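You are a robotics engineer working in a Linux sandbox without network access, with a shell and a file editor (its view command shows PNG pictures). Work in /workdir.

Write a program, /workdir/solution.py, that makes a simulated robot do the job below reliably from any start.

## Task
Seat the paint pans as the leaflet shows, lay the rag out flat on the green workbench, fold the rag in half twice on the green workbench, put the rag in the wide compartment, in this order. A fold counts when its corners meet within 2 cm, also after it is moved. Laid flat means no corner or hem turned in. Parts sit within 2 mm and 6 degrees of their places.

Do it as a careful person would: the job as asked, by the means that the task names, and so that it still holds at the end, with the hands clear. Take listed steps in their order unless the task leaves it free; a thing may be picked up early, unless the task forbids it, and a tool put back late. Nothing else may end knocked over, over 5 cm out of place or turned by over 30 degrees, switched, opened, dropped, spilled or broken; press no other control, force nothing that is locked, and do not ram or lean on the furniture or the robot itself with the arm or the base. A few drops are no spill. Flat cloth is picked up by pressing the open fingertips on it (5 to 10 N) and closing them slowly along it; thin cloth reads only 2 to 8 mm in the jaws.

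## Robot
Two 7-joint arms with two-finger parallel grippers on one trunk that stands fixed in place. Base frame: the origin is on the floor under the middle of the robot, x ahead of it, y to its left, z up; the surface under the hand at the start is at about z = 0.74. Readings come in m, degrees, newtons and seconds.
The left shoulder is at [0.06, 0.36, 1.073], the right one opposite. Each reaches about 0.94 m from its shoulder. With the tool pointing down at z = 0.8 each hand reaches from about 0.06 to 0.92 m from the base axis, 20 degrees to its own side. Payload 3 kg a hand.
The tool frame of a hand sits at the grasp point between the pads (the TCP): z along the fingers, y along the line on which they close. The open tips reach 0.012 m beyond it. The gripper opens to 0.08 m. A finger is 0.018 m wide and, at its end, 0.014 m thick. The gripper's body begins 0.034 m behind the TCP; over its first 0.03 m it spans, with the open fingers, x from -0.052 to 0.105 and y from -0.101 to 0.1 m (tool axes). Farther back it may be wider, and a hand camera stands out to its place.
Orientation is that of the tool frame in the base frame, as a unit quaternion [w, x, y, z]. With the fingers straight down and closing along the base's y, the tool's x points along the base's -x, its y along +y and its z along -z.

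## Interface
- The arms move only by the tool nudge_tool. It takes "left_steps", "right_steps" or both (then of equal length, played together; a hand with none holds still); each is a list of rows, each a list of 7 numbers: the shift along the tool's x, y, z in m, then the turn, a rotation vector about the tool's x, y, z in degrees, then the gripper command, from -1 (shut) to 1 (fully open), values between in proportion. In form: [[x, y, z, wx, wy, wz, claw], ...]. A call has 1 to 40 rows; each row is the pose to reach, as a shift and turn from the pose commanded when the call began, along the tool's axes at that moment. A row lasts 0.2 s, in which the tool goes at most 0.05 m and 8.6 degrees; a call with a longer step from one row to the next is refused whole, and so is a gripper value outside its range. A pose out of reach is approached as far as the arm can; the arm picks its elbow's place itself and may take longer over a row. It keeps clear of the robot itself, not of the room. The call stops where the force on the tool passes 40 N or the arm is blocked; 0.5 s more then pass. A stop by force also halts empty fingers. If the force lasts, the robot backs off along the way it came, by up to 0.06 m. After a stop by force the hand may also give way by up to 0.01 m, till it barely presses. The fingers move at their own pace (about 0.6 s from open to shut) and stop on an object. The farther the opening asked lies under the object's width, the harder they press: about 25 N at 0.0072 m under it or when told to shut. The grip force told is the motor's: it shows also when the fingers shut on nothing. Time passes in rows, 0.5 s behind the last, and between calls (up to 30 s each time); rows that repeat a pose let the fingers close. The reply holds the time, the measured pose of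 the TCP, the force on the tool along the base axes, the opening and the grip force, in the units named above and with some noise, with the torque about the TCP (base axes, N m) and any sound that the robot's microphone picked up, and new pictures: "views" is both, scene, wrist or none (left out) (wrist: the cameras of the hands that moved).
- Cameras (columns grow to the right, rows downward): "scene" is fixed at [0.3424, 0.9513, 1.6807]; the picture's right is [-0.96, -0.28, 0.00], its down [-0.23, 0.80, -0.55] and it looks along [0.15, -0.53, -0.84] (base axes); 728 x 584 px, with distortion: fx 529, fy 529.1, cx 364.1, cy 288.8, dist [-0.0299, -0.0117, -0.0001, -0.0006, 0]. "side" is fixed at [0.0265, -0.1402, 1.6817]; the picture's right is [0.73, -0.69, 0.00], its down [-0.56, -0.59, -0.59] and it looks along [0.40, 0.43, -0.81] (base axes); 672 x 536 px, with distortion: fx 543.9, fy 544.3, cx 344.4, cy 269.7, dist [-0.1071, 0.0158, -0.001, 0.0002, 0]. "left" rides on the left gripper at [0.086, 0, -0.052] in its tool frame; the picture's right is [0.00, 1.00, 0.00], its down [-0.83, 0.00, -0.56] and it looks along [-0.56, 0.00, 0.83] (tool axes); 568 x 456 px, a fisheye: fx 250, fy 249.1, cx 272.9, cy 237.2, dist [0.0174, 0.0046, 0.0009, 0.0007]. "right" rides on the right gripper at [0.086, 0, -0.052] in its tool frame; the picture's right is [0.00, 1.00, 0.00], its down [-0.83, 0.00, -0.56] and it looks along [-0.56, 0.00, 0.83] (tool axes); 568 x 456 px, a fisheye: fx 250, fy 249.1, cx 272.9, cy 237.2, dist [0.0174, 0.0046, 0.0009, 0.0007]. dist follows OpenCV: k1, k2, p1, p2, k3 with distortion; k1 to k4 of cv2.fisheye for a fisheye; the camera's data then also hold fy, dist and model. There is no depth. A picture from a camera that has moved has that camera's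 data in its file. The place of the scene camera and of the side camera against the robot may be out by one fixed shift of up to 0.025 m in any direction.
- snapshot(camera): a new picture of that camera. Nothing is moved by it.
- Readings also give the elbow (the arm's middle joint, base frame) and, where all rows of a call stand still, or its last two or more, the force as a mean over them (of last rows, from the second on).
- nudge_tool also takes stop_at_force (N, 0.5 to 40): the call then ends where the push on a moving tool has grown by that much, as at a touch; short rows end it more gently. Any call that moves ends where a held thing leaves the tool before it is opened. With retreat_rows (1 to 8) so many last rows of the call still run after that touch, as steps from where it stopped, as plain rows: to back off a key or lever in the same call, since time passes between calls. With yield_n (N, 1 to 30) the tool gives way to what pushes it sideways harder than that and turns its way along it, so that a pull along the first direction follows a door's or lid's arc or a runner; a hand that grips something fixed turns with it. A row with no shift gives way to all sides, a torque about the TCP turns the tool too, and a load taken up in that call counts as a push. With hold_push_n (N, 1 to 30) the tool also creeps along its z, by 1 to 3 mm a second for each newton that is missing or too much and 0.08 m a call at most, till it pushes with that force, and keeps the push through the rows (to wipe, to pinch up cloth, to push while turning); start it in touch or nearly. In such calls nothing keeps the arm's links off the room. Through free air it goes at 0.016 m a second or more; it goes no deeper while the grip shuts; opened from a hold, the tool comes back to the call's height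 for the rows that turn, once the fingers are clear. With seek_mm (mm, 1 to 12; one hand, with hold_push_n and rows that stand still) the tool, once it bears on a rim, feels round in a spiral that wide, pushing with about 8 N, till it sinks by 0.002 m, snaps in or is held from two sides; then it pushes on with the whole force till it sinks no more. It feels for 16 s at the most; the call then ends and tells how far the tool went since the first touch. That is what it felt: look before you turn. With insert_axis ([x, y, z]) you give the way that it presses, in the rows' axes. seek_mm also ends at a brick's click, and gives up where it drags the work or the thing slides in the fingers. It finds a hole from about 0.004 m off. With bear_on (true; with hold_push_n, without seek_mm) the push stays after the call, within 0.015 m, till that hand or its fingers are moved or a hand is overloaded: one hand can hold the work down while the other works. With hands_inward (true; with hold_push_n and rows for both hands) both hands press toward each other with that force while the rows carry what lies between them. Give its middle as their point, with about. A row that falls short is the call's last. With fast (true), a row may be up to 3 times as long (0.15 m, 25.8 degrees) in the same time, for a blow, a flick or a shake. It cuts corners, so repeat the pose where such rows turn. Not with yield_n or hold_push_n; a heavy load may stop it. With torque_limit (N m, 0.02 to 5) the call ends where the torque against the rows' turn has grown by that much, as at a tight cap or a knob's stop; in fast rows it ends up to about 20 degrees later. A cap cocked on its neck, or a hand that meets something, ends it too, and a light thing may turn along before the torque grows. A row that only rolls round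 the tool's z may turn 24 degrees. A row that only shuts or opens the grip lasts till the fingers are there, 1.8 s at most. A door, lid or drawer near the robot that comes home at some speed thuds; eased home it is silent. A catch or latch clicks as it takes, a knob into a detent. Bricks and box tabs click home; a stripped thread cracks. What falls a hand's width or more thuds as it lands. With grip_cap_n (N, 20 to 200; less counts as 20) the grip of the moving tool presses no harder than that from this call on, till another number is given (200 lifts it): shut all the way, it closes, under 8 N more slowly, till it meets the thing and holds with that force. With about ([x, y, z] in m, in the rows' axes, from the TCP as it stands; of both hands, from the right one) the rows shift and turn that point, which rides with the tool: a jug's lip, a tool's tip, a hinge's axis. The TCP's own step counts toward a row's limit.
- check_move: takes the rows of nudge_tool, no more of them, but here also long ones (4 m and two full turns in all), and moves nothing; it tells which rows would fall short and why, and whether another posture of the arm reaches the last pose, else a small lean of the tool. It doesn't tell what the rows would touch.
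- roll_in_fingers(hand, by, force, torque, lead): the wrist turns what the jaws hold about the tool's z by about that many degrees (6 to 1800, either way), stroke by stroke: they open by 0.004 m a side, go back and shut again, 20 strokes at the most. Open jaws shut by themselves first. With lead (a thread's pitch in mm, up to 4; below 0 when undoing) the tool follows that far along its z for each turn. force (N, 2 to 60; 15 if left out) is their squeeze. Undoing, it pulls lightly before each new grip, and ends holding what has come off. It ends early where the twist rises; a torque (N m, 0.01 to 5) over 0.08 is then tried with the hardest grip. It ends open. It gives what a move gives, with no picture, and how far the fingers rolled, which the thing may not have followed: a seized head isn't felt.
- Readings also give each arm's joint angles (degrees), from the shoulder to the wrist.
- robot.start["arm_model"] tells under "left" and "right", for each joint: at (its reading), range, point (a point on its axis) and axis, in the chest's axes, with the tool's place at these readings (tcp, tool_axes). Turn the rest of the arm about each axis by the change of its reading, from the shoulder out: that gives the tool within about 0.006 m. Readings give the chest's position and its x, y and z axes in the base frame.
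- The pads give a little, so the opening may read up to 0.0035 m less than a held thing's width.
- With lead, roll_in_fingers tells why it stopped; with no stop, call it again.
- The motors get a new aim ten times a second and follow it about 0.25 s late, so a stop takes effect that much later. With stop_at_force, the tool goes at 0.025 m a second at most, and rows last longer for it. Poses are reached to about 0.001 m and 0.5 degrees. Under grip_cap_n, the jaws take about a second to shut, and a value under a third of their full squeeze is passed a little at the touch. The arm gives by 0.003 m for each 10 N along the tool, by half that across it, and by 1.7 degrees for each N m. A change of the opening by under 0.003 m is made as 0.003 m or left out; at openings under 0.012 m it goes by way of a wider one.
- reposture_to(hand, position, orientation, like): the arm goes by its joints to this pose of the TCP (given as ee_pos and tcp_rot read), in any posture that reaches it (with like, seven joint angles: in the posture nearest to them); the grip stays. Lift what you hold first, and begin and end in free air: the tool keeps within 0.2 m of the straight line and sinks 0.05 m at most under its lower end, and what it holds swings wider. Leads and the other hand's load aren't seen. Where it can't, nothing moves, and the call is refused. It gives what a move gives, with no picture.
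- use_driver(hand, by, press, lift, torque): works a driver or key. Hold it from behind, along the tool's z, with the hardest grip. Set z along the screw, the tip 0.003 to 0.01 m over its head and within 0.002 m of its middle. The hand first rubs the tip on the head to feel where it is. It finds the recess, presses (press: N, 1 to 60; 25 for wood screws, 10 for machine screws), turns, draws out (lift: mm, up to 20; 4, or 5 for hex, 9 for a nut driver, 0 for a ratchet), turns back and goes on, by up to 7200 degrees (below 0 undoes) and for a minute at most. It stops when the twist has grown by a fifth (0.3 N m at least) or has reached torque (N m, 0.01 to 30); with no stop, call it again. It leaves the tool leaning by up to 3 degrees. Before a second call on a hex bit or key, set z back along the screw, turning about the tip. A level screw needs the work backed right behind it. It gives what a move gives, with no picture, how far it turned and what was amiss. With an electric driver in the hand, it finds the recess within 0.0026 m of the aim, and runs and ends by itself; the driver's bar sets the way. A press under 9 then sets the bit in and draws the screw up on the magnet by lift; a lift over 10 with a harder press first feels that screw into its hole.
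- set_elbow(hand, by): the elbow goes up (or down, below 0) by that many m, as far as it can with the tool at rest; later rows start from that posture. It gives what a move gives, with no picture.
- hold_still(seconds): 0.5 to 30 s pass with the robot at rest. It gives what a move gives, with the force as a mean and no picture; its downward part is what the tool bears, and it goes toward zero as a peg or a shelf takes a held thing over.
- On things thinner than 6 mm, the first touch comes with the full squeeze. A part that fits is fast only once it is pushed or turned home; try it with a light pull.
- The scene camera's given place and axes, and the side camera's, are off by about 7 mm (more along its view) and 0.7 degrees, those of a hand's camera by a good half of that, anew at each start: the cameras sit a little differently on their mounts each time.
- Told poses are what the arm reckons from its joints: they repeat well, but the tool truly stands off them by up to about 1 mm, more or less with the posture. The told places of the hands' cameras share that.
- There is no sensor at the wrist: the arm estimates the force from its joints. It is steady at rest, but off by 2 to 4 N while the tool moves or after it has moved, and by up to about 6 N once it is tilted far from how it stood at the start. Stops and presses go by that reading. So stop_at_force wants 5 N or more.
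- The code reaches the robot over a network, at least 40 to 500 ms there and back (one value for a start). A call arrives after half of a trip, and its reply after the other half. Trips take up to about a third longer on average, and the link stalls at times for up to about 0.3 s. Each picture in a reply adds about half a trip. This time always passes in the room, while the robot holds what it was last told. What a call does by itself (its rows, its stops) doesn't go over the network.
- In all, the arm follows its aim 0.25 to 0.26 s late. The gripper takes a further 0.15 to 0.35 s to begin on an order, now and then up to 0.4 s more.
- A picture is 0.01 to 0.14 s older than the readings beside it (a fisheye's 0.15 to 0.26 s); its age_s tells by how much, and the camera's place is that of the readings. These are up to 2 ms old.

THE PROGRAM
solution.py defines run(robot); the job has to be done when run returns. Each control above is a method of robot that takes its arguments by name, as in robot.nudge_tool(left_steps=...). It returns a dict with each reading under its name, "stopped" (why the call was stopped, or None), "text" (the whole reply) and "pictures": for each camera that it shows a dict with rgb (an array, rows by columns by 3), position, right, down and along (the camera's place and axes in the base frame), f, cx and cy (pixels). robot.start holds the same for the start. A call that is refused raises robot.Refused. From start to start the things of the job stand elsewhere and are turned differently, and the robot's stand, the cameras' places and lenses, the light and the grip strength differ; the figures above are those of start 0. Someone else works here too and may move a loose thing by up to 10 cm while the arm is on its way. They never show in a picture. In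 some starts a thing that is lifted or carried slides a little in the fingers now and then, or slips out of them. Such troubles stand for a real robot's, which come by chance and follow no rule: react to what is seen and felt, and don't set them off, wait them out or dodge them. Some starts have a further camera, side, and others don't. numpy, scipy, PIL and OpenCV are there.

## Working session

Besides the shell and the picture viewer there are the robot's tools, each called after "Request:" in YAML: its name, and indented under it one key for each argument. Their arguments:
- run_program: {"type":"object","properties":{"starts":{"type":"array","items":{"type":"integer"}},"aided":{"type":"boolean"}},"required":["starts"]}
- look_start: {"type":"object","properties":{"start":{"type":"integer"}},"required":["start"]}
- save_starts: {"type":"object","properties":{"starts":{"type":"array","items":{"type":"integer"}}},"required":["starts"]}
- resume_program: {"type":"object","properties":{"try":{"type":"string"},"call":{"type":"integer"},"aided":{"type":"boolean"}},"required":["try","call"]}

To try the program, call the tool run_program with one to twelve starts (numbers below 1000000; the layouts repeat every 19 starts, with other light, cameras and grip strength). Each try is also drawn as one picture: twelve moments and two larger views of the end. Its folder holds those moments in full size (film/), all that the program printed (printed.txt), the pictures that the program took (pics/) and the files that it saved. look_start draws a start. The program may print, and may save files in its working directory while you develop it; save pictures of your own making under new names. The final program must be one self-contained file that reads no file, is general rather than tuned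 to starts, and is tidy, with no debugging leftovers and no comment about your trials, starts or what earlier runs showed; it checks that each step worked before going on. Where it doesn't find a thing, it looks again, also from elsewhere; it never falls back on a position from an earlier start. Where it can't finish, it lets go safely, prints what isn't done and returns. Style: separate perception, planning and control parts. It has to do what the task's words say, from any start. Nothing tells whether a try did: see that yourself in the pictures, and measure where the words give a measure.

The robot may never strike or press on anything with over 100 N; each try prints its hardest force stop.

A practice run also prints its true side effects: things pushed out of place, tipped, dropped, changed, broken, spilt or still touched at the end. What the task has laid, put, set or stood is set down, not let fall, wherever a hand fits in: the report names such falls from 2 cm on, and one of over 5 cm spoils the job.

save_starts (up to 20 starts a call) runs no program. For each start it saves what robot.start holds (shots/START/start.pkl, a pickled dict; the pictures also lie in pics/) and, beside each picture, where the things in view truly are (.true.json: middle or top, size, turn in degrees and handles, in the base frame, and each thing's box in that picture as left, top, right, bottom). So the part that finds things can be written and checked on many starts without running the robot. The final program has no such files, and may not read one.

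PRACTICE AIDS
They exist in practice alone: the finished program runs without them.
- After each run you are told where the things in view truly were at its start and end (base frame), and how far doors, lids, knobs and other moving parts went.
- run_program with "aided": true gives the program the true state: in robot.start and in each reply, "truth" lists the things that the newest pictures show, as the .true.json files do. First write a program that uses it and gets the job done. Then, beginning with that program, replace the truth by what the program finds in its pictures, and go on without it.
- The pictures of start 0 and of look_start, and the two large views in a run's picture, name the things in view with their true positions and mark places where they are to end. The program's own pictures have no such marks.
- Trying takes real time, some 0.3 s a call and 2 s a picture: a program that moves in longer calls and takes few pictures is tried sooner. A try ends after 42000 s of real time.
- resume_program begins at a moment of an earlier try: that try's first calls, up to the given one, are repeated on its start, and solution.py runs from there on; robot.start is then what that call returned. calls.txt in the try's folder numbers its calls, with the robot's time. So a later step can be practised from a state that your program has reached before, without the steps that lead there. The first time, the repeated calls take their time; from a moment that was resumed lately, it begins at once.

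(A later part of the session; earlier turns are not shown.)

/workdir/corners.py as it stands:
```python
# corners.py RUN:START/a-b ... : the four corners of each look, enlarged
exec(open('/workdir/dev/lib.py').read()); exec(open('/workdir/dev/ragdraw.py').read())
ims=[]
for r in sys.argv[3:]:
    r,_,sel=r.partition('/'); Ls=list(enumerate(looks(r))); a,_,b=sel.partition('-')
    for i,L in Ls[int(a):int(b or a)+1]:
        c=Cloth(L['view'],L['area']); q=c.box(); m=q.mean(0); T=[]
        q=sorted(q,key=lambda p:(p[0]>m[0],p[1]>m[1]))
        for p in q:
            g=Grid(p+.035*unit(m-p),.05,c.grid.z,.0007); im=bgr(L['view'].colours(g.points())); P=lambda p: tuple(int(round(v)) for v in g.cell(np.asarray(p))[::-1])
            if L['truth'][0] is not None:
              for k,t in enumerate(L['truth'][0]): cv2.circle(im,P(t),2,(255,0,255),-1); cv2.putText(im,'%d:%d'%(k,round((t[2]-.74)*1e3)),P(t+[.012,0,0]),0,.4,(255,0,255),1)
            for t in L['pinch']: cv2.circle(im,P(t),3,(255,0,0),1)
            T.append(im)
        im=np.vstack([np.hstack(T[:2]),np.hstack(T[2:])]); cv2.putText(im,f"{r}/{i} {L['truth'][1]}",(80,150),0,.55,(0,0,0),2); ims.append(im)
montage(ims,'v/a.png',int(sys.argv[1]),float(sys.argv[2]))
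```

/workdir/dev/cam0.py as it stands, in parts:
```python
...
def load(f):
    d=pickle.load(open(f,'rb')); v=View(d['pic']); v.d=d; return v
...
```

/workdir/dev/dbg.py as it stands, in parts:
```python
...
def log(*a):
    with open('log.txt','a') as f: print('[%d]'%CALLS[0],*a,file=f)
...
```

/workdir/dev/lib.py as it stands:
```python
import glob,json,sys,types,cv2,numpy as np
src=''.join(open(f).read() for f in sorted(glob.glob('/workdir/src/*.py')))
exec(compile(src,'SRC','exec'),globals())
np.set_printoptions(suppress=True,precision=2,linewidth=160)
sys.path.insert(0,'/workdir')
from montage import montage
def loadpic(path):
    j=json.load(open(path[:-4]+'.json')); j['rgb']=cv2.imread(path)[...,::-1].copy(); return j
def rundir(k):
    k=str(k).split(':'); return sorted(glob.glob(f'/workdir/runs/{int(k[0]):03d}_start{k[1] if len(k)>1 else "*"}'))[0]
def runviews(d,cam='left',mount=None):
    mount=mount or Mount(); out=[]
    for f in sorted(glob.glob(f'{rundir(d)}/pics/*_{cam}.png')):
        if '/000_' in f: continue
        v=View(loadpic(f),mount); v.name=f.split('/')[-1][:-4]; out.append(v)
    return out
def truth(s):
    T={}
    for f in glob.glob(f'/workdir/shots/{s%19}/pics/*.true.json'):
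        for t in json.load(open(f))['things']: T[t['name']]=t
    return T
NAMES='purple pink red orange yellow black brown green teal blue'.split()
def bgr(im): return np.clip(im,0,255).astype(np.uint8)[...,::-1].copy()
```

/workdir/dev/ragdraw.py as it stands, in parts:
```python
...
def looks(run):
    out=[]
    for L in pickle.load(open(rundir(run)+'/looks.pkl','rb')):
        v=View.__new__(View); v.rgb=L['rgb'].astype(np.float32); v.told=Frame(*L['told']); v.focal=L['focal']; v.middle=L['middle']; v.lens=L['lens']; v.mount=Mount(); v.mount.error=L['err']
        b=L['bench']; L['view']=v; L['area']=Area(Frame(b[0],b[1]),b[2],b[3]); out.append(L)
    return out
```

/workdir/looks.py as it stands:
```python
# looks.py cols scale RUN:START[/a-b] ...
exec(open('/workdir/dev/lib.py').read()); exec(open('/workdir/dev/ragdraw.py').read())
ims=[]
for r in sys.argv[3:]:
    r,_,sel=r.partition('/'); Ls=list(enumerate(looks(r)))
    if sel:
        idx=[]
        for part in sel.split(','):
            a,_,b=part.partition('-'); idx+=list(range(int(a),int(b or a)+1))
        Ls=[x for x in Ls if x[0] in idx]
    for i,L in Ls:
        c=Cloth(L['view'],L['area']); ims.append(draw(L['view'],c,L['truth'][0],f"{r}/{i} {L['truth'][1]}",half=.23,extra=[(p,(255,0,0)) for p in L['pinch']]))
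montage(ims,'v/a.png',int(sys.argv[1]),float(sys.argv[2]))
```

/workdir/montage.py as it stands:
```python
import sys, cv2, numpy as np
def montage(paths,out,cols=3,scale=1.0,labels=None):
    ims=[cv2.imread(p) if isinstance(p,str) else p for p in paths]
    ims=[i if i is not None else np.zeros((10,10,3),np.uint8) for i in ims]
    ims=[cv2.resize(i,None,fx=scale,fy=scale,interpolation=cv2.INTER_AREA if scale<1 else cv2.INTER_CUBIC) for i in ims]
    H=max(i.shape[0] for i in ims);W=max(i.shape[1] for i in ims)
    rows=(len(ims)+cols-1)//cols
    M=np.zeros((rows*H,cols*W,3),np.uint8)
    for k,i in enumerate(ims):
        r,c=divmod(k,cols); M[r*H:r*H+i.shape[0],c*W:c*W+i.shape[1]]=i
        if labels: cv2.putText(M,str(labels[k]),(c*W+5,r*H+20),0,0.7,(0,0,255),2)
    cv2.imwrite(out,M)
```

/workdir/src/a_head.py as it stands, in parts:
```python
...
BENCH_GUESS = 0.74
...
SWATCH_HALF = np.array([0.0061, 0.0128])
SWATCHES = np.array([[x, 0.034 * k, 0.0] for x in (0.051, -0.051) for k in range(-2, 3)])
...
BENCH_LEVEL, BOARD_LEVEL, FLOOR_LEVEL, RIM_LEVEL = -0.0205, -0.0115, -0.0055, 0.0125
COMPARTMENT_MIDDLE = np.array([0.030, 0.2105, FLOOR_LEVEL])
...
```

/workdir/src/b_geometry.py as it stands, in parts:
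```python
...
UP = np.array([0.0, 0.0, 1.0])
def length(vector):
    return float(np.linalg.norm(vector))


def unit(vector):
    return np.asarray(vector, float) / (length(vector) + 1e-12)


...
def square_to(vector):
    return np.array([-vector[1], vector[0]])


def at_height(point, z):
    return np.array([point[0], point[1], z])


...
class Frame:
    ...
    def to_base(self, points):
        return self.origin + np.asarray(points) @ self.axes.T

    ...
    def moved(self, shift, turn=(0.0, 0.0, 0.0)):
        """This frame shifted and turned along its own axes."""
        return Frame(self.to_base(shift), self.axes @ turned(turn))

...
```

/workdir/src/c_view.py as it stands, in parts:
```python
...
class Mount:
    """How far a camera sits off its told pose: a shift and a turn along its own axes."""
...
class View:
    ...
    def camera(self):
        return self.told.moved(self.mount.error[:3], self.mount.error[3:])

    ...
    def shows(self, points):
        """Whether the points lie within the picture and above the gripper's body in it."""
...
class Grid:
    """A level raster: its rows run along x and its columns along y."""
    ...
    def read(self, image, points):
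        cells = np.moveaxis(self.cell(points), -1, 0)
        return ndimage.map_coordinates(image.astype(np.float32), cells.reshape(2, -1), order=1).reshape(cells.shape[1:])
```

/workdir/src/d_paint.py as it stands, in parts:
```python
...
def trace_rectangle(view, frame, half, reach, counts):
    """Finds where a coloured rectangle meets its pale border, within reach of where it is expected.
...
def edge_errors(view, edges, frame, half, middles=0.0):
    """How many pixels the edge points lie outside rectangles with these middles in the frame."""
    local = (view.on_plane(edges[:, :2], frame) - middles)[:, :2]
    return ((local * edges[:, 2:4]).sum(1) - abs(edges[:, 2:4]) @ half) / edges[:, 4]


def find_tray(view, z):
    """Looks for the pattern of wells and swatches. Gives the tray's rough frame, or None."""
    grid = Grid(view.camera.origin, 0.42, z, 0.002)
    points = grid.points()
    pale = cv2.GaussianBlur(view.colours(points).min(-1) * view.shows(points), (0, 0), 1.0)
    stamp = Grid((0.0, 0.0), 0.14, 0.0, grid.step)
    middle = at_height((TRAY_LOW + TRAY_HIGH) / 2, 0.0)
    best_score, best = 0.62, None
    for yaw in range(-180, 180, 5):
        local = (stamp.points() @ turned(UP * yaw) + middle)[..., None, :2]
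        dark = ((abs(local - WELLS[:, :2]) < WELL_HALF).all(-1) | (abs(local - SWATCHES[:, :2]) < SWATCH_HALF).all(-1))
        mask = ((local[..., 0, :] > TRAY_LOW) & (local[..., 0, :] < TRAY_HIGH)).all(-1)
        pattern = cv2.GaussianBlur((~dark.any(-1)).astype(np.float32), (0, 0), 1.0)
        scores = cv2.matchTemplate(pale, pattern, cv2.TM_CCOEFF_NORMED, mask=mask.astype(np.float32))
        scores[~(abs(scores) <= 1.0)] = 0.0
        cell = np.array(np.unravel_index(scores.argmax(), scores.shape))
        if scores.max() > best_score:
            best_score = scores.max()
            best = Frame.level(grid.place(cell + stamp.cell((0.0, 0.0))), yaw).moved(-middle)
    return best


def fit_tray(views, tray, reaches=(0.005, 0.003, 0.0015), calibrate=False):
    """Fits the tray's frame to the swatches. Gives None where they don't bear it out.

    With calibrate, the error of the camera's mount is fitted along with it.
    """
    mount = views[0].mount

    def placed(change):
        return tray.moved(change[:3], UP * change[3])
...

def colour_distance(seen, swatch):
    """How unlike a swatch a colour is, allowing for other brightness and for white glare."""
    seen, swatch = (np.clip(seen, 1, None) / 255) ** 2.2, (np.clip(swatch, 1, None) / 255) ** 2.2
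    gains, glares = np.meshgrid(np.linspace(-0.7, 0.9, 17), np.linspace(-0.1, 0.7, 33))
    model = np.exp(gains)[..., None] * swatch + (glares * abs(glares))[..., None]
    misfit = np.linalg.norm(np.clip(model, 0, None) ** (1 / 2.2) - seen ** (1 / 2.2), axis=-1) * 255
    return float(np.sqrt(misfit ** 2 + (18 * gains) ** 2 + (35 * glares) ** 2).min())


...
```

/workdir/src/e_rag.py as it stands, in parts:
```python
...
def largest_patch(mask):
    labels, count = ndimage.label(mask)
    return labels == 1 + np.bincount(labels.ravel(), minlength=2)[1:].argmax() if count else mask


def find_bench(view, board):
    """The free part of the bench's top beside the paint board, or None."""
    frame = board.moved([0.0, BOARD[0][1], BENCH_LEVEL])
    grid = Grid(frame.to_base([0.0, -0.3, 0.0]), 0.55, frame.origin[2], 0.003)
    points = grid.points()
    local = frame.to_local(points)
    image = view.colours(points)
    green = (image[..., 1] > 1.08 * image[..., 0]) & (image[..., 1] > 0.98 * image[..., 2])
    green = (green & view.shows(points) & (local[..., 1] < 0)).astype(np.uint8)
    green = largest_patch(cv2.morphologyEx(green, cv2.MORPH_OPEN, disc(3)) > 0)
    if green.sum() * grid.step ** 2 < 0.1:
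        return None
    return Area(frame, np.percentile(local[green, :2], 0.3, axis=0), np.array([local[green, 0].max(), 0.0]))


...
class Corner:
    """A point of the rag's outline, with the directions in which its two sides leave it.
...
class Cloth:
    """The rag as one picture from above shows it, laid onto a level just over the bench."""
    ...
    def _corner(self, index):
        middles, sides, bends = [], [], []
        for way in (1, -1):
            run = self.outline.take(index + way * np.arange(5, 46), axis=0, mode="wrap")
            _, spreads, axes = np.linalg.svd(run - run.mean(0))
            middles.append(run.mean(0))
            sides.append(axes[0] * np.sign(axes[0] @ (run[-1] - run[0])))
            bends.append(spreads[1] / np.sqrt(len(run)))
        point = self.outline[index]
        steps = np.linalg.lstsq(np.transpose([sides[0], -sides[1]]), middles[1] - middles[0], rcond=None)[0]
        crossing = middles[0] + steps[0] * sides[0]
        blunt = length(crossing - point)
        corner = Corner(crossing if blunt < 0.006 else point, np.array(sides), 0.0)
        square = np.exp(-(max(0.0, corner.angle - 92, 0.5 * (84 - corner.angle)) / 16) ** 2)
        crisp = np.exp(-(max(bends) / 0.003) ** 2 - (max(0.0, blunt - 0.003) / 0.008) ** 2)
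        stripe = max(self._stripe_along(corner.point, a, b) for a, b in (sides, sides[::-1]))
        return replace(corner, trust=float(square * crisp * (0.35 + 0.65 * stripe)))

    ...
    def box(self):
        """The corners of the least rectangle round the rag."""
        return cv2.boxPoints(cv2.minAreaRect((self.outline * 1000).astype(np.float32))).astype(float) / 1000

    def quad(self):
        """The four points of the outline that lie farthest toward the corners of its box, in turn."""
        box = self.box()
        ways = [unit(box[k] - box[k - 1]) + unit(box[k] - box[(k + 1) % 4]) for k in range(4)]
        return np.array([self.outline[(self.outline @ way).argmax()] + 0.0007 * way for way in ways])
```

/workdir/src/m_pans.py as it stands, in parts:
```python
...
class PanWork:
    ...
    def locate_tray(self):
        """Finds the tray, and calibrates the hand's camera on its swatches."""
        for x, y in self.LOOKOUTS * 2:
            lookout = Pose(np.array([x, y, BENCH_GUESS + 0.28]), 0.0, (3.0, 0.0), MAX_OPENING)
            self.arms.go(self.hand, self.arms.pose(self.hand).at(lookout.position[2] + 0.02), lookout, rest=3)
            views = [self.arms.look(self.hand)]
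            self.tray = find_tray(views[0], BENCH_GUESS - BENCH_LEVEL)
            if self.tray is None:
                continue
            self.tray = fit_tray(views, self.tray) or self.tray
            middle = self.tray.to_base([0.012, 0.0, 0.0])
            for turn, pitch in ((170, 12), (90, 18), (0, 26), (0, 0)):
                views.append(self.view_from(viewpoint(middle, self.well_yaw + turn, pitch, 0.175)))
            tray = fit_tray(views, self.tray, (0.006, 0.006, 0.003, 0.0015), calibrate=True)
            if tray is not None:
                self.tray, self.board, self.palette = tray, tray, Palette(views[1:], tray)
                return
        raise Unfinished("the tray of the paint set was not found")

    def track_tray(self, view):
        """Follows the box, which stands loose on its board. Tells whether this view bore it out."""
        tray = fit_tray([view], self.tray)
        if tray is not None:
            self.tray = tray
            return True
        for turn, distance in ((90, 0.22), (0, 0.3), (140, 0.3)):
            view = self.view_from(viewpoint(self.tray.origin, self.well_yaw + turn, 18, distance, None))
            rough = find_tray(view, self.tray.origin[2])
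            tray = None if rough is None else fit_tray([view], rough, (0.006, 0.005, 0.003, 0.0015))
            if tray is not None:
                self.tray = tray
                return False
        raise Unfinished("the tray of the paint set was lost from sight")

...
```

View /workdir/v/a.png

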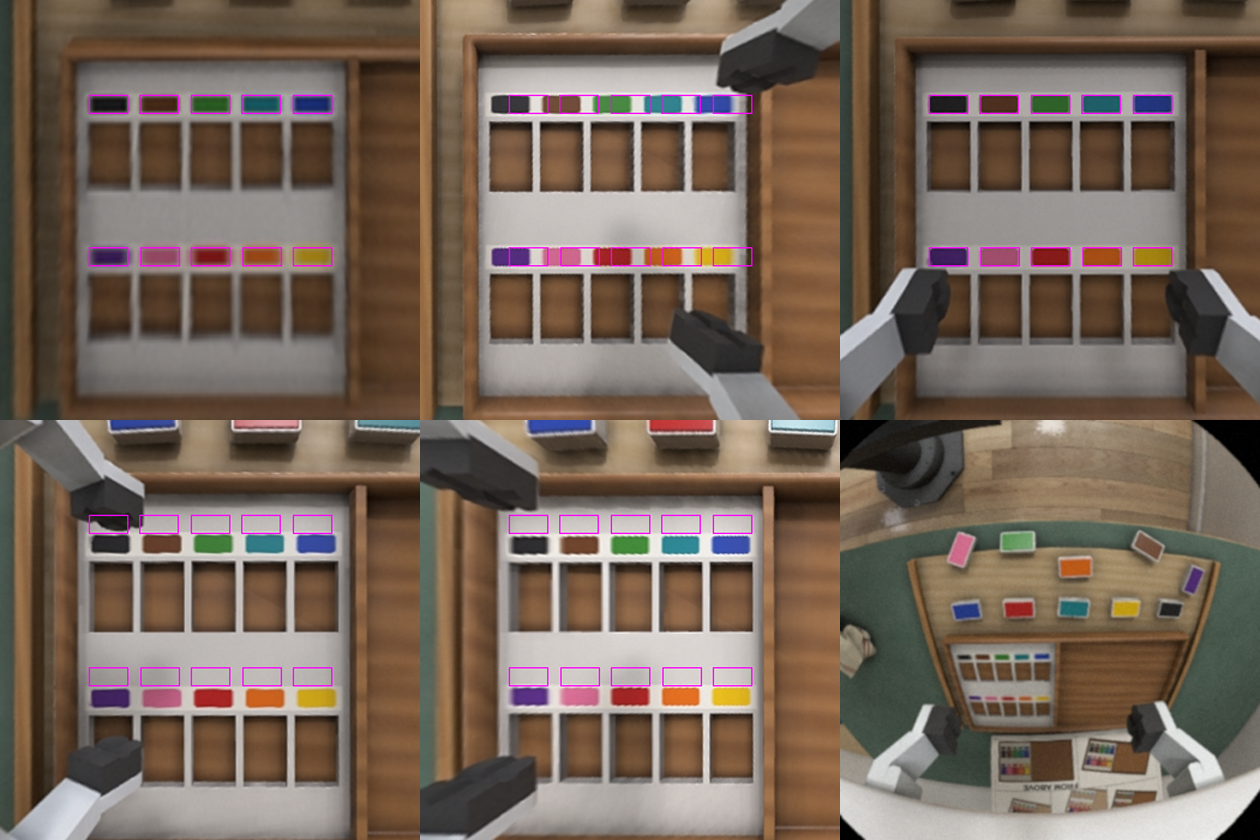

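```bash
cd /workdir && python - <<'E'
s=open('src/d_paint.py').read()
s=s.replace('''def find_tray(view, z):
    """Looks for the pattern of wells and swatches. Gives the tray's rough frame, or None."""
    grid = Grid(view.camera.origin, 0.42, z, 0.002)
''','''def find_tray(view, z, near=None):
    """Looks for the pattern of wells and swatches, near a frame if one is given. Gives the tray's rough frame, or None."""
    grid = Grid(view.camera.origin, 0.42, z, 0.002) if near is None else Grid(near.to_base([0.03, 0, 0]), 0.168, z, 0.002)
''')
s=s.replace('''    best_score, best = 0.62, None
    for yaw in range(-180, 180, 5):''','''    best_score, best = 0.55 if near is None else 0.35, None
    for yaw in range(-180, 180, 5) if near is None else [near.yaw]:''')
a=s.index('def fit_tray'); b=s.index('def colour_distance')
s=s[:a]+'''def trace_swatches(view, tray, reach):
    """The edge points of all swatches, and for each the middle of its swatch."""
    edges = [trace_rectangle(view, tray.moved(middle), SWATCH_HALF, reach, (5, 3)) for middle in SWATCHES]
    return view, np.concatenate(edges), np.repeat(SWATCHES, [len(e) for e in edges], axis=0)


def fit_traces(traces, tray, tolerance, calibrate=False):
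    """Fits the tray's frame to traced swatches. Gives it, and how many points of each trace agree with it.

    With calibrate, the error of the camera's mount is fitted along with it.
    """
    mount = traces[0][0].mount

    def placed(change):
        return tray.moved(change[:3], UP * change[3])

    def errors(change):
        if calibrate:
            mount.error = change[4:]
        return [edge_errors(view, edges, placed(change), SWATCH_HALF, middles) for view, edges, middles in traces]

    scales = np.array([0.001] * 3 + [0.3] + ([0.001] * 3 + [0.3] * 3 if calibrate else []))
    start = np.concatenate([np.zeros(4), mount.error if calibrate else []])
    change = least_squares(lambda change: np.concatenate([*errors(change), change / scales / 20]), start,
                           x_scale=scales, loss="cauchy", f_scale=tolerance).x
    return placed(change), [np.sum(abs(part) < 0.8) for part in errors(change)]


def fit_tray(view, tray, reaches=(0.005, 0.003, 0.0015)):
    """Refines the tray's frame in one view. Gives None where the swatches don't bear it out."""
    for reach in reaches:
        tray, (agreeing,) = fit_traces([trace_swatches(view, tray, reach)], tray, 300 * reach)
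    return tray if agreeing >= 50 else None


def calibrate_on_tray(views, tray):
    """Fits the camera's mount and the tray's frame to views from all round. Gives None unless they all agree."""
    traces = []
    for view in views:
        rough = find_tray(view, tray.origin[2], tray)
        own = rough and fit_tray(view, rough)
        if own:
            traces.append(trace_swatches(view, own, 0.0015))
    if len(traces) < len(views) - 1:
        return None
    tray, _ = fit_traces(traces, tray, 20.0, calibrate=True)
    for reach in (0.003, 0.0015):
        tray, agreeing = fit_traces([trace_swatches(view, tray, reach) for view in views], tray, 300 * reach, calibrate=True)
    return tray if min(agreeing) >= 70 else None


'''+s[b:]
open('src/d_paint.py','w').write(s)
s=open('src/m_pans.py').read()
s=s.replace("self.tray = fit_tray(views, self.tray) or self.tray","self.tray = fit_tray(views[0], self.tray) or self.tray")
s=s.replace("fit_tray(views, self.tray, (0.006, 0.006, 0.003, 0.0015), calibrate=True)","calibrate_on_tray(views, self.tray)")
s=s.replace("fit_tray([view], ","fit_tray(view, ")
open('src/m_pans.py','w').write(s)

s=open('src/e_rag.py').read()
old=s[s.index("    green = (image[..., 1] > 1.08"):s.index("    green = largest_patch(cv2")]
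s=s.replace(old,'''    seen = view.shows(points) & (local[..., 1] < 0)
    greenness = cv2.GaussianBlur((image[..., 1] - image[..., 0]) / (image.sum(-1) + 10), (0, 0), 1.0)
    beside = seen & (abs(local[..., :2] - [0.0, -0.2]) < 0.17).all(-1)
    if not beside.any():
        return None
    green = (seen & (greenness > np.percentile(greenness[beside], 70) - 0.045)).astype(np.uint8)
''')
open('src/e_rag.py','w').write(s)
E
grep -n "fit_tray" src/*.py dev/hooks*.py | cut -c1-120
cat > dev/cal_test.py <<'E'
exec(open('/workdir/dev/lib.py').read())
import time
def calib(run):
    m=Mount(); al=runviews(run,mount=m)
    k=max(i for i in range(3) if al[i].told.origin[2]>1.05)
    vs=al[k:k+5]; t0=time.time()
    found=find_tray(al[0],BENCH_GUESS-BENCH_LEVEL) is not None
    t=find_tray(vs[0],BENCH_GUESS-BENCH_LEVEL); t1=fit_tray(vs[0],t) or t
    t2=calibrate_on_tray(vs,t1)
    return al[k+5:],vs,m,found,t2,time.time()-t0
for run in sys.argv[1:]:
    rest,vs,m,found,t2,dt=calib(run); c=np.array(truth(int(run.split(':')[1]))['wide compartment']['top']); true=c-COMPARTMENT_MIDDLE
    ag=None if t2 is None else fit_traces([trace_swatches(v,t2,.0015) for v in vs],t2,.45)[1]
    b=find_bench(rest[0],t2) if t2 and int(run.split(':')[0])>24 else None
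    print(run,found,'cal',None if t2 is None else (t2.origin-true)*1e3,np.array(ag),'%.1fs'%dt,'' if b is None else (b.low*1e3,b.high*1e3))
E
python dev/cal_test.py 28:0 28:5 27:5 28:9 28:12 28:14 28:16 28:17 28:18 27:1 27:3 27:8 27:11 24:2
```

```text
src/d_paint.py:106:def fit_tray(view, tray, reaches=(0.005, 0.003, 0.0015)):
src/d_paint.py:118:        own = rough and fit_tray(view, rough)
src/m_pans.py:72:            self.tray = fit_tray(views[0], self.tray) or self.tray
src/m_pans.py:84:        tray = fit_tray(view, self.tray)
src/m_pans.py:91:            tray = None if rough is None else fit_tray(view, rough, (0.006, 0.005, 0.003, 0.0015))
28:0 True cal [-1.03  0.16  0.37] [114 157 160 160 157] 5.3s (array([-264.17, -749.69]), array([549.62,   0.  ]))
28:5 True cal [-0.02 -1.08  0.35] [109 154 160 160 156] 5.3s (array([-262.01, -493.  ]), array([548.01,   0.  ]))
27:5 True cal [ 0.07 -0.99  0.08] [119 154 160 159 151] 5.3s (array([-262.32, -492.87]), array([535.99,   0.  ]))
28:9 True cal [-0.17 -0.49  0.56] [141 156 157 158 157] 5.1s (array([-264.87, -745.25]), array([548.26,   0.  ]))
28:12 True cal [-0.25 -0.14  0.22] [145 157 158 160 157] 5.1s (array([-262.36, -750.44]), array([548.41,   0.  ]))
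28:14 True cal [ 1.27 -1.03  0.38] [ 83 151 160 153 152] 4.5s (array([-264.64, -493.15]), array([549.52,   0.  ]))
28:16 True cal [-0.74  0.23 -0.06] [118 148 159 157 146] 4.5s (array([-262.09, -747.89]), array([548.09,   0.  ]))
28:17 True cal None None 4.2s 
28:18 True cal [ 0.09 -0.89  0.33] [ 99 147 160 160 154] 4.6s (array([-262.04, -751.08]), array([548.08,   0.  ]))
27:1 True cal [0.52 0.01 0.65] [130 160 160 158 160] 4.6s (array([-264.94, -752.46]), array([549.62,   0.  ]))
27:3 True cal [ 0.54 -0.12 -0.41] [121 155 160 156 160] 4.7s (array([-262.44, -493.45]), array([548.37,   0.  ]))
27:8 True cal [ 0.41  0.56 -0.48] [124 150 160 158 160] 4.5s (array([-262.08, -751.16]), array([548.17,   0.  ]))
27:11 True cal [-0.31 -0.98  0.29] [118 152 160 160 160] 4.7s (array([-262.22, -493.16]), array([548.44,   0.  ]))
24:2 True cal None None 3.8s 
```

```bash
cd /workdir && python - <<'E'
s=open('src/e_rag.py').read()
old=s[s.index("    greenness = cv2"):s.index("    green = largest_patch(cv2")]
s=s.replace(old,'''    hue = cv2.GaussianBlur(image / (image.sum(-1, keepdims=True) + 10), (0, 0), 1.0)
    beside = hue[seen & (abs(local[..., :2] - [0.0, -0.2]) < 0.17).all(-1)]
    if not len(beside):
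        return None
    greenness = beside[:, 1] - beside[:, 0]
    top = np.median(beside[greenness >= np.percentile(greenness, 60)], axis=0)
    green = (seen & (np.linalg.norm(hue - top, axis=-1) < 0.04)).astype(np.uint8)
''')
open('src/e_rag.py','w').write(s)
s=open('dev/cal_test.py').read()
s=s.replace("k=max(i for i in range(3) if al[i].told.origin[2]>1.05)","k=min(i for i in range(12) if al[i].told.origin[2]<1.0)-1")
s=s.replace("print(run,found,","print(run,found,vs[0].name,")
open('dev/cal_test.py','w').write(s)
E
python dev/cal_test.py 28:0 28:5 28:9 28:12 28:14 28:16 28:17 28:18 27:1 27:3 27:8 27:11 24:2
```

```text
28:0 True 004_left cal [-1.03  0.16  0.37] [114 157 160 160 157] 4.5s (array([-264.93, -492.76]), array([549.62,   0.  ]))
28:5 True 003_left cal [-0.02 -1.08  0.35] [109 154 160 160 156] 4.5s (array([-262.01, -492.99]), array([548.03,   0.  ]))Traceback (most recent call last):
  File "/workdir/dev/cal_test.py", line 12, in <module>
    rest,vs,m,found,t2,dt=calib(run); c=np.array(truth(int(run.split(':')[1]))['wide compartment']['top']); true=c-COMPARTMENT_MIDDLE
                          ~~~~~^^^^^
  File "/workdir/dev/cal_test.py", line 5, in calib
    k=min(i for i in range(12) if al[i].told.origin[2]<1.0)-1
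      ~~~^^^^^^^^^^^^^^^^^^^^^^^^^^^^^^^^^^^^^^^^^^^^^^^^^^
  File "/workdir/dev/cal_test.py", line 5, in <genexpr>
    k=min(i for i in range(12) if al[i].told.origin[2]<1.0)-1
                                  ~~^^^
IndexError: list index out of range
```

```bash
cd /workdir && python corners.py 7 0.86 28:0/3-13 28:16/3-13 28:18/3-8
```

```text
(no output)
```

View /workdir/v/a.png

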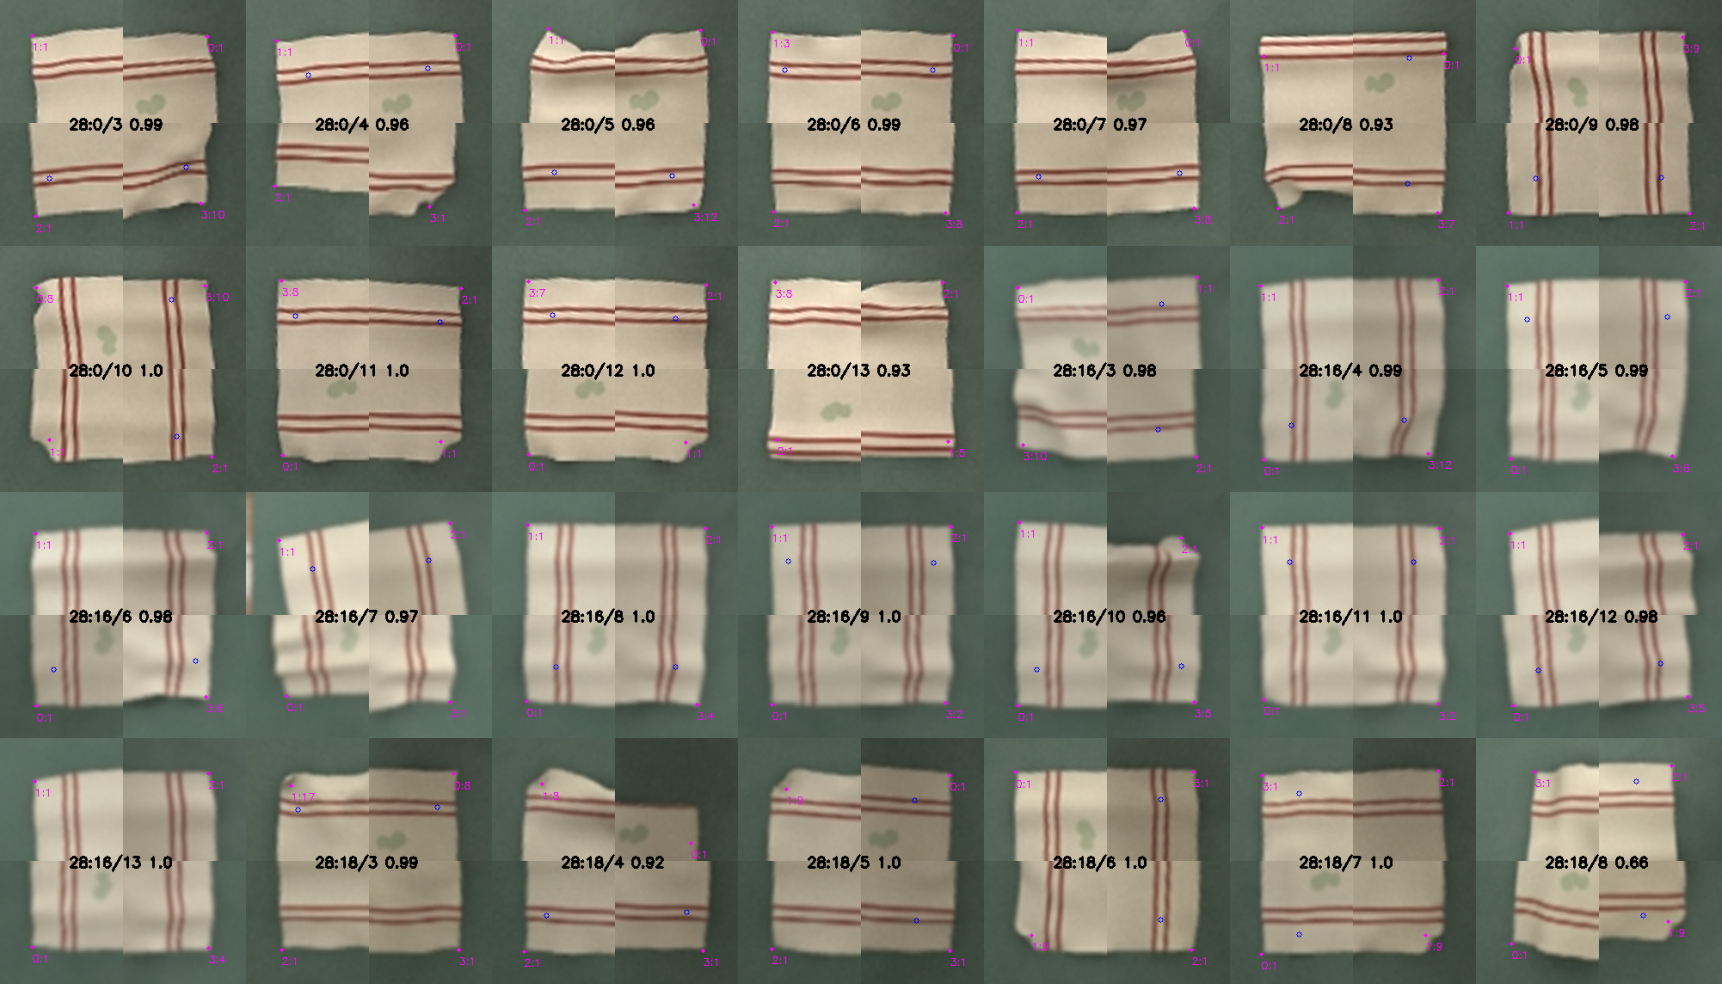

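```bash
cd /workdir
sed -i 's/range(12) if al\[i\].told.origin\[2\]<1.0/range(min(12,len(al))) if al[i].told.origin[2]<1.0/' dev/cal_test.py; python - <<'E'
exec(open('dev/lib.py').read())
print([(v.name,np.round(v.told.origin[2],2)) for v in runviews('28:9')])
E
cat > dev/ears.py <<'E'
exec(open('/workdir/dev/lib.py').read()); exec(open('/workdir/dev/ragdraw.py').read())
import re
def ideal(c):
    q=c.box(); out=[]
    for k in range(4):
        lines=[]
        for j in (k-1,(k+1)%4):
            u=unit(q[j]-q[k]); rel=c.outline-q[k]; a=rel@u; b=abs(rel@square_to(u)); P=c.outline[(a>.03)&(a<.09)&(b<.05)]
            if len(P)<10: lines=None;break
            m=P.mean(0); d=np.linalg.svd(P-m)[2][0]; lines.append((m,d))
        if not lines: out.append(q[k]); continue
        t=np.linalg.lstsq(np.transpose([lines[0][1],-lines[1][1]]),lines[1][0]-lines[0][0],rcond=None)[0]; out.append(lines[0][0]+t[0]*lines[0][1])
    return np.array(out)
for r in sys.argv[1:]:
    V=re.findall(r'== after (\S+)',open(rundir(r)+'/log.txt').read()); prev=None; row=[]
    for i,L in enumerate(looks(r)):
        T=L['truth'][0]
        if L['truth'][1]>.8:
            c=Cloth(L['view'],L['area']); q=ideal(c); s=''
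            for k,t in enumerate(T):
                d=np.linalg.norm(q-t[:2],axis=1).min()*1e3; z=(t[2]-.74)*1e3
                s+=('L' if k in lead else ' ')+('%2d%s'%(d,'^' if z>5 else 'v') if d>10 else ' . ')
            row.append(f"{V[i] if i<len(V) else ''}[{s}]")
        lead=[int(np.linalg.norm(T[:,:2]-p[:2],axis=1).argmin()) for p in L['pinch']]
    print(r,' '.join(row))
E
python dev/ears.py 28:0 28:12 28:14 28:16 28:17 28:18
```

```text
[('004_left', np.float64(1.07)), ('007_left', np.float64(0.92)), ('009_left', np.float64(0.93)), ('012_left', np.float64(0.93)), ('015_left', np.float64(0.9)), ('018_left', np.float64(1.16)), ('023_left', np.float64(1.16)), ('026_left', np.float64(1.16))]
28:0 R22[L .   .   . L . ] R13[L . L .   .   . ] R13[  .   . L . L19v] F22[L . L15v  .   . ] F22[  .   . L . L . ] F13[L . L .   .   . ] F13[ 17v 15vL17vL . ] R22[L11v  .   . L . ] R22[  . L22vL .   . ] R13[  .  22vL . L . ] R13[  .  22vL . L . ] F22[ 15v 13^L . L . ]
28:12 F13[L . L .   .   . ] R22[  .   . L . L . ] R22[L12vL12v  .   . ] R13[  .   . L . L . ] R13[L . L .   .   . ] F22[  .   . L . L . ] F22[L . L .   .   . ] F13[  .   . L17vL22v] F13[L . L .   .   . ] R22[  .   . L27vL16v]
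28:14 R13[ 29v  . L . L45^] F22[L27vL .   .  37^] F22[  . L . L .   . ] F13[L14v  .   . L25v] F13[  . L . L15v  . ] R22[L .   .   . L . ] R22[  . L . L .   . ] R13[L .   .   . L . ] R13[  . L . L .   . ] F22[L .   .   . L . ] F22[  . L . L .   . ] F13[L17v  .   . L . ]
28:16 F13[L .   .  40vL . ] F13[L . L .   .   . ] R22[  . L . L .   . ] R22[L .   .   . L . ] R13[  . L . L .   . ] R13[L .   .   . L . ] F22[  . L . L .   . ] F22[L .   .   . L . ] F13[  . L . L14v  . ] F13[L .   .   . L . ] R22[  . L . L .   . ] R22[L .   .   . L . ]
28:17 F13[L .   .   . L . ] F13[  . L . L .   . ] R22[L .   .   . L . ] R22[  . L . L .   . ] R13[L .   .   . L . ] R13[  . L . L22v  . ] F22[L .   .   . L . ] F22[  . L . L .   . ] F13[L16v  .   . L . ] F13[  . L . L .   . ]
28:18 R22[ 121vL18^L .   . ] R22[  .   . L . L . ] R13[L32vL25^  .   . ] R13[  .  18^L . L . ] F22[L .  15^  . L . ] F22[  .  18^L . L . ] F13[  . L23^L .   . ] R22[L .  21^  . L . ] R22[  .  21^L . L . ] R13[L . L23^  .   . ] R13[  .  18^L . L . ]
```

```bash
cd /workdir && python looks.py 6 0.6 28:12/5-10 28:14/4,7,8,11,12,9 28:16/4,5,8,9,12,13 28:17/6,7,10,11 28:5/12,13
```

```text
(no output)
```

View /workdir/v/a.png

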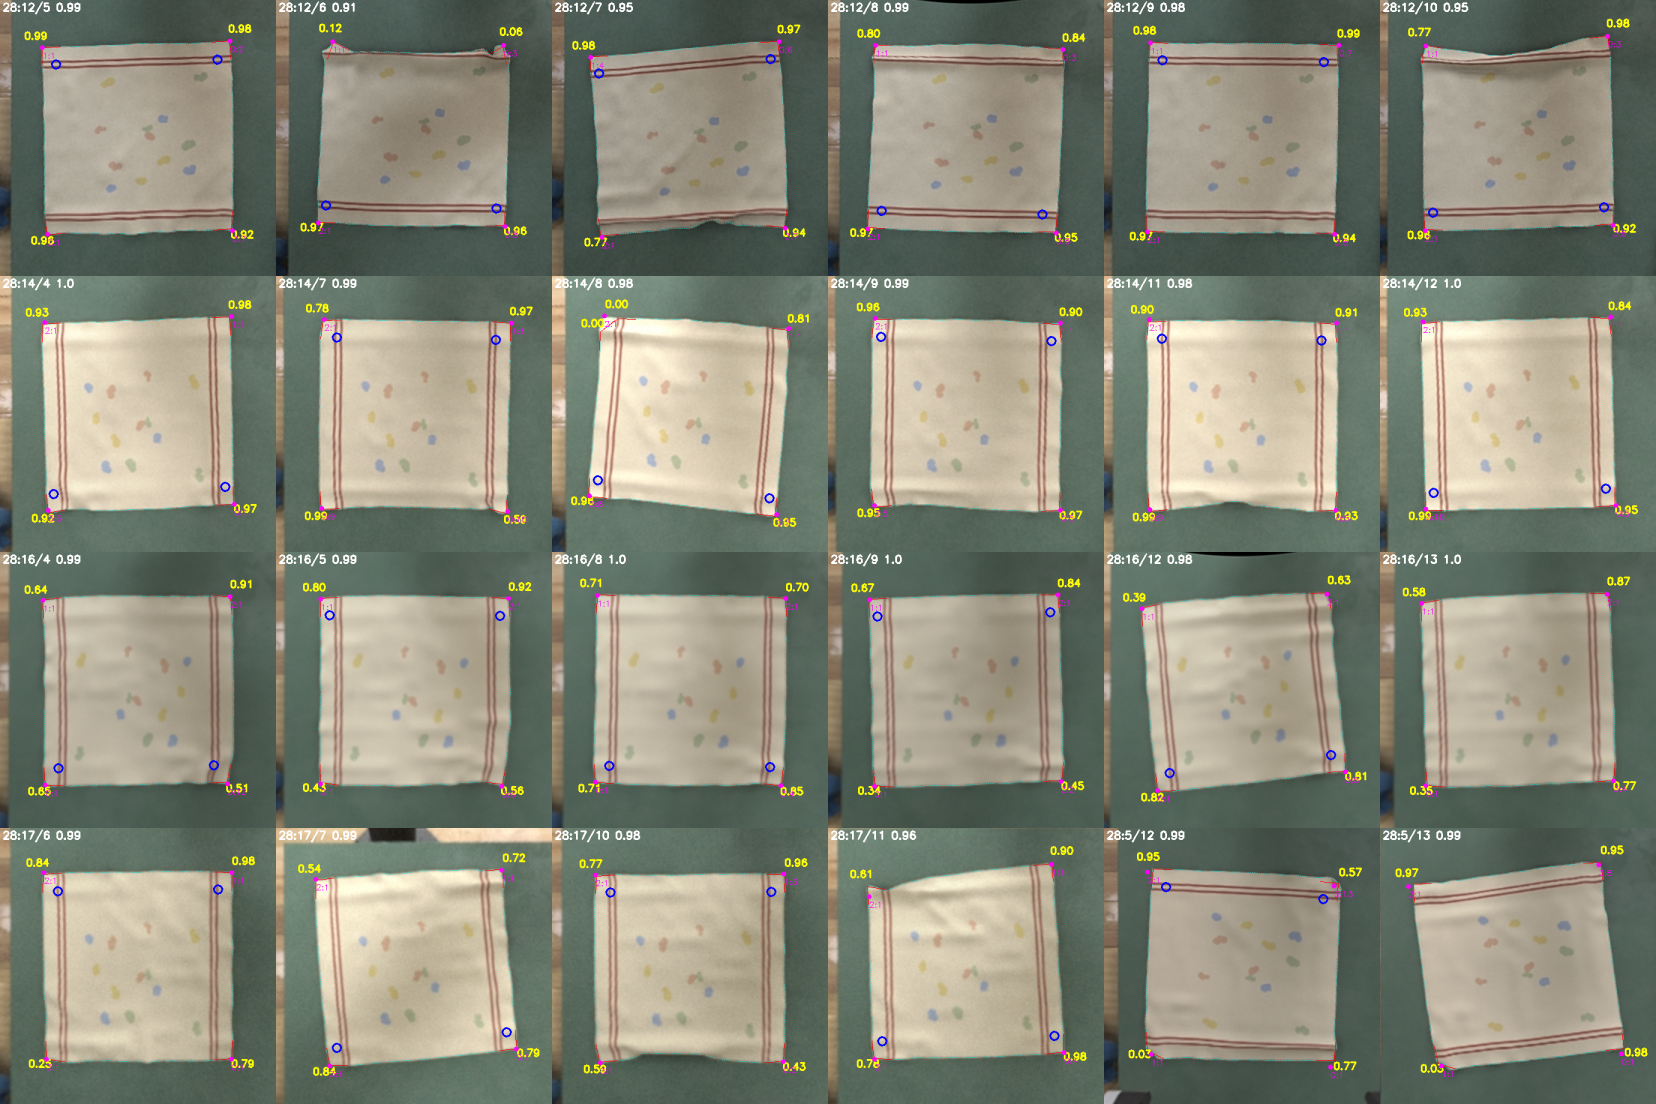

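```bash
cd /workdir && python - <<'E'
s=open('src/e_rag.py').read()
a=s.index('    def quad(self):')
s=s[:a]+'''    def quad(self, reach=(0.024, 0.075)):
        """Where the four sides of the outline would meet, in turn, judged by their stretches near each corner."""
        box, points = self.box(), []
        for k, corner in enumerate(box):
            lines = []
            for neighbour in (box[k - 1], box[(k + 1) % 4]):
                along = unit(neighbour - corner)
                local = (self.outline - corner) @ np.transpose([along, square_to(along)])
                run = local[(local[:, 0] > reach[0]) & (local[:, 0] < reach[1]) & (abs(local[:, 1]) < reach[0])]
                slope, offset = np.polyfit(*run.T, 1) if len(run) > 20 else (0.0, 0.0)
                lines.append((corner + offset * square_to(along), along + slope * square_to(along)))
            points.append(crossing(*lines))
        return np.array(points)

    def gaps(self, points):
        """How far points lie from the outline."""
        return np.linalg.norm(np.asarray(points)[:, None] - self.outline, axis=-1).min(1)
'''
s=s.replace('''        steps = np.linalg.lstsq(np.transpose([sides[0], -sides[1]]), middles[1] - middles[0], rcond=None)[0]
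        crossing = middles[0] + steps[0] * sides[0]
        blunt = length(crossing - point)
        corner = Corner(crossing if blunt < 0.006 else point, np.array(sides), 0.0)''','''        tip = crossing(*zip(middles, sides))
        blunt = length(tip - point)
        corner = Corner(tip if blunt < 0.006 else point, np.array(sides), 0.0)''')
open('src/e_rag.py','w').write(s)
s=open('src/b_geometry.py').read()
s=s.replace('''def at_height(''','''def crossing(first, second):
    """Where two lines meet, each given by a point and a direction."""
    steps = np.linalg.lstsq(np.transpose([first[1], -second[1]]), second[0] - first[0], rcond=None)[0]
    return first[0] + steps[0] * first[1]


def at_height(''')
open('src/b_geometry.py','w').write(s)
E
cat > dev/flat_data.py <<'E'
exec(open('/workdir/dev/lib.py').read()); exec(open('/workdir/dev/ragdraw.py').read())
R=[]
for r in sys.argv[1:]:
    for i,L in enumerate(looks(r)):
        T=L['truth'][0]
        if L['truth'][1]<.88: continue
        c=Cloth(L['view'],L['area']); q=c.quad(); g=c.gaps(q)*1e3
        k=np.linalg.norm(q[:,None]-T[:,:2],axis=-1).argmin(1); d=np.linalg.norm(q-T[k,:2],axis=1)*1e3; z=(T[k,2]-.74)*1e3
        sides=np.linalg.norm(q-np.roll(q,1,0),axis=1)*1e3; diag=np.linalg.norm(q[:2]-q[2:],axis=1)*1e3
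        bow=max(c.gaps(q[j]+np.linspace(.1,.9,40)[:,None]*(q[j-1]-q[j])).max() for j in range(4))*1e3
        R.append(dict(name=f'{r}/{i}',open=L['truth'][1],top=L['truth'][2],size=c.size/.315**2,g=g,d=d,z=z,sides=sides,diag=diag,bow=bow))
pickle.dump(R,open('v/flat.pkl','wb'))
E
python dev/flat_data.py 28:0 28:12 28:14 28:16 28:17 28:18 27:1 27:3 27:8 27:11 27:14 26:1; python - <<'E'
import pickle,numpy as np
R=pickle.load(open('/workdir/v/flat.pkl','rb'))
g=np.concatenate([r['g'] for r in R]); d=np.concatenate([r['d'] for r in R]); z=np.concatenate([r['z'] for r in R])
print('gap percentiles for clean (d<7):',np.round(np.percentile(g[d<7],[50,75,90,97,100]),1),(d<7).sum())
print('d 7..12',np.round(np.sort(g[(d>=7)&(d<12)]),1))
for r in R:
    if r['d'].max()>=11 and r['sides'].min()>298: k=r['d'].argmax(); print(r['name'],r['open'],'d%.0f z%.0f g%.1f'%(r['d'][k],r['z'][k],r['g'][k]),end=' | ')
print()
for r in sorted(R,key=lambda r:r['open']):
    if r['d'].max()<11: print(r['name'],r['open'],'s%.2f min%.0f dd%.0f bow%.0f g%.0f'%(r['size'],r['sides'].min(),np.ptp(r['diag']),r['bow'],r['g'].max()),end=' | ')
E
```

```text
gap percentiles for clean (d<7): [ 3.5  4.5  6.   7.5 16.8] 274
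d 7..12 [ 0.5  0.6  1.   1.7  2.2  2.4  2.5  2.7  2.9  3.2  3.2  3.6  3.7  4.1
  4.2  4.3  4.4  4.8  5.   5.1  5.2  5.4  5.5  6.   7.1  7.5  7.8  8.
  8.5  8.6  8.8  8.8  8.9  9.6  9.8 11.5 12.  12.9 13.4 13.5]
28:0/5 0.96 d13 z1 g10.5 | 28:0/7 0.97 d12 z1 g12.9 | 28:0/9 0.98 d12 z1 g4.4 | 28:0/10 1.0 d24 z1 g17.4 | 28:0/11 1.0 d24 z1 g17.4 | 28:0/12 1.0 d23 z1 g16.9 | 28:14/13 0.95 d15 z3 g14.9 | 28:17/9 0.95 d51 z1 g22.3 | 28:18/5 1.0 d20 z9 g12.4 | 28:18/6 1.0 d17 z9 g11.5 | 28:18/7 1.0 d20 z9 g12.1 | 28:18/10 1.0 d22 z8 g13.2 | 28:18/11 1.0 d21 z8 g12.7 | 28:18/12 0.95 d20 z8 g13.7 | 28:18/13 1.0 d19 z9 g12.5 | 27:1/3 0.98 d21 z1 g13.8 | 27:1/5 0.99 d11 z1 g5.2 | 27:3/4 0.96 d25 z1 g18.2 | 27:3/5 0.96 d24 z1 g16.6 | 27:3/7 0.98 d27 z1 g17.5 | 27:8/4 0.94 d32 z1 g26.3 | 27:14/4 0.96 d12 z1 g9.6 | 27:14/5 0.96 d11 z1 g8.6 | 27:14/6 0.96 d12 z1 g8.9 | 27:14/7 0.96 d11 z1 g8.5 | 
28:0/2 0.9 s0.90 min260 dd47 bow36 g7 | 27:11/4 0.93 s0.93 min295 dd35 bow24 g7 | 27:11/5 0.93 s0.95 min304 dd12 bow25 g9 | 28:17/4 0.94 s0.95 min312 dd4 bow20 g8 | 28:12/4 0.95 s0.96 min286 dd20 bow12 g5 | 28:12/7 0.95 s0.95 min299 dd8 bow17 g5 | 28:12/10 0.95 s0.96 min308 dd13 bow25 g8 | 27:3/3 0.95 s0.95 min298 dd10 bow26 g6 | 28:12/12 0.96 s0.97 min311 dd10 bow26 g7 | 28:17/11 0.96 s0.97 min281 dd22 bow8 g5 | 27:8/5 0.96 s0.97 min301 dd14 bow22 g8 | 26:1/2 0.96 s0.99 min306 dd1 bow20 g5 | 28:16/7 0.97 s0.98 min290 dd5 bow10 g6 | 26:1/0 0.97 s0.99 min308 dd9 bow19 g5 | 28:12/9 0.98 s1.00 min313 dd3 bow3 g2 | 28:14/8 0.98 s0.97 min299 dd2 bow7 g14 | 28:14/11 0.98 s0.99 min313 dd8 bow18 g4 | 28:16/3 0.98 s0.99 min303 dd3 bow9 g6 | 28:16/6 0.98 s0.99 min297 dd9 bow8 g7 | 28:16/12 0.98 s0.98 min296 dd0 bow6 g6 | 28:17/5 0.98 s0.99 min294 dd11 bow10 g5 | 28:17/10 0.98 s0.98 min313 dd3 bow18 g9 | 27:11/6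 0.98 s0.98 min310 dd5 bow18 g8 | 28:0/3 0.99 s0.99 min303 dd14 bow9 g8 | 28:0/6 0.99 s0.99 min311 dd2 bow16 g5 | 28:12/5 0.99 s0.99 min309 dd2 bow6 g3 | 28:12/8 0.99 s0.99 min304 dd5 bow6 g6 | 28:14/7 0.99 s0.99 min310 dd3 bow5 g6 | 28:14/9 0.99 s0.99 min311 dd9 bow7 g4 | 28:14/10 0.99 s0.98 min300 dd3 bow7 g17 | 28:16/4 0.99 s0.99 min308 dd12 bow8 g5 | 28:16/5 0.99 s1.00 min306 dd10 bow8 g4 | 28:17/6 0.99 s1.00 min311 dd2 bow3 g7 | 28:17/7 0.99 s0.99 min297 dd2 bow7 g5 | 28:18/3 0.99 s0.99 min306 dd2 bow5 g5 | 27:8/6 0.99 s0.99 min310 dd7 bow19 g4 | 28:14/4 1.0 s0.99 min310 dd5 bow5 g4 | 28:14/12 1.0 s1.01 min314 dd1 bow2 g5 | 28:16/8 1.0 s1.01 min310 dd3 bow6 g4 | 28:16/9 1.0 s1.01 min309 dd2 bow4 g6 | 28:16/11 1.0 s1.01 min309 dd2 bow4 g7 | 28:16/13 1.0 s1.00 min309 dd3 bow5 g5 | 28:17/8 1.0 s1.01 min310 dd0 bow5 g7 | 28:17/13 1.0 s1.01 min314 dd1 bow3 g7 | 27:1/6 1.0 s1.00 min312 dd6 bow3 g5 | 26:1/3 1.0 s1.01 min314 dd4 bow3 g5 | 
```

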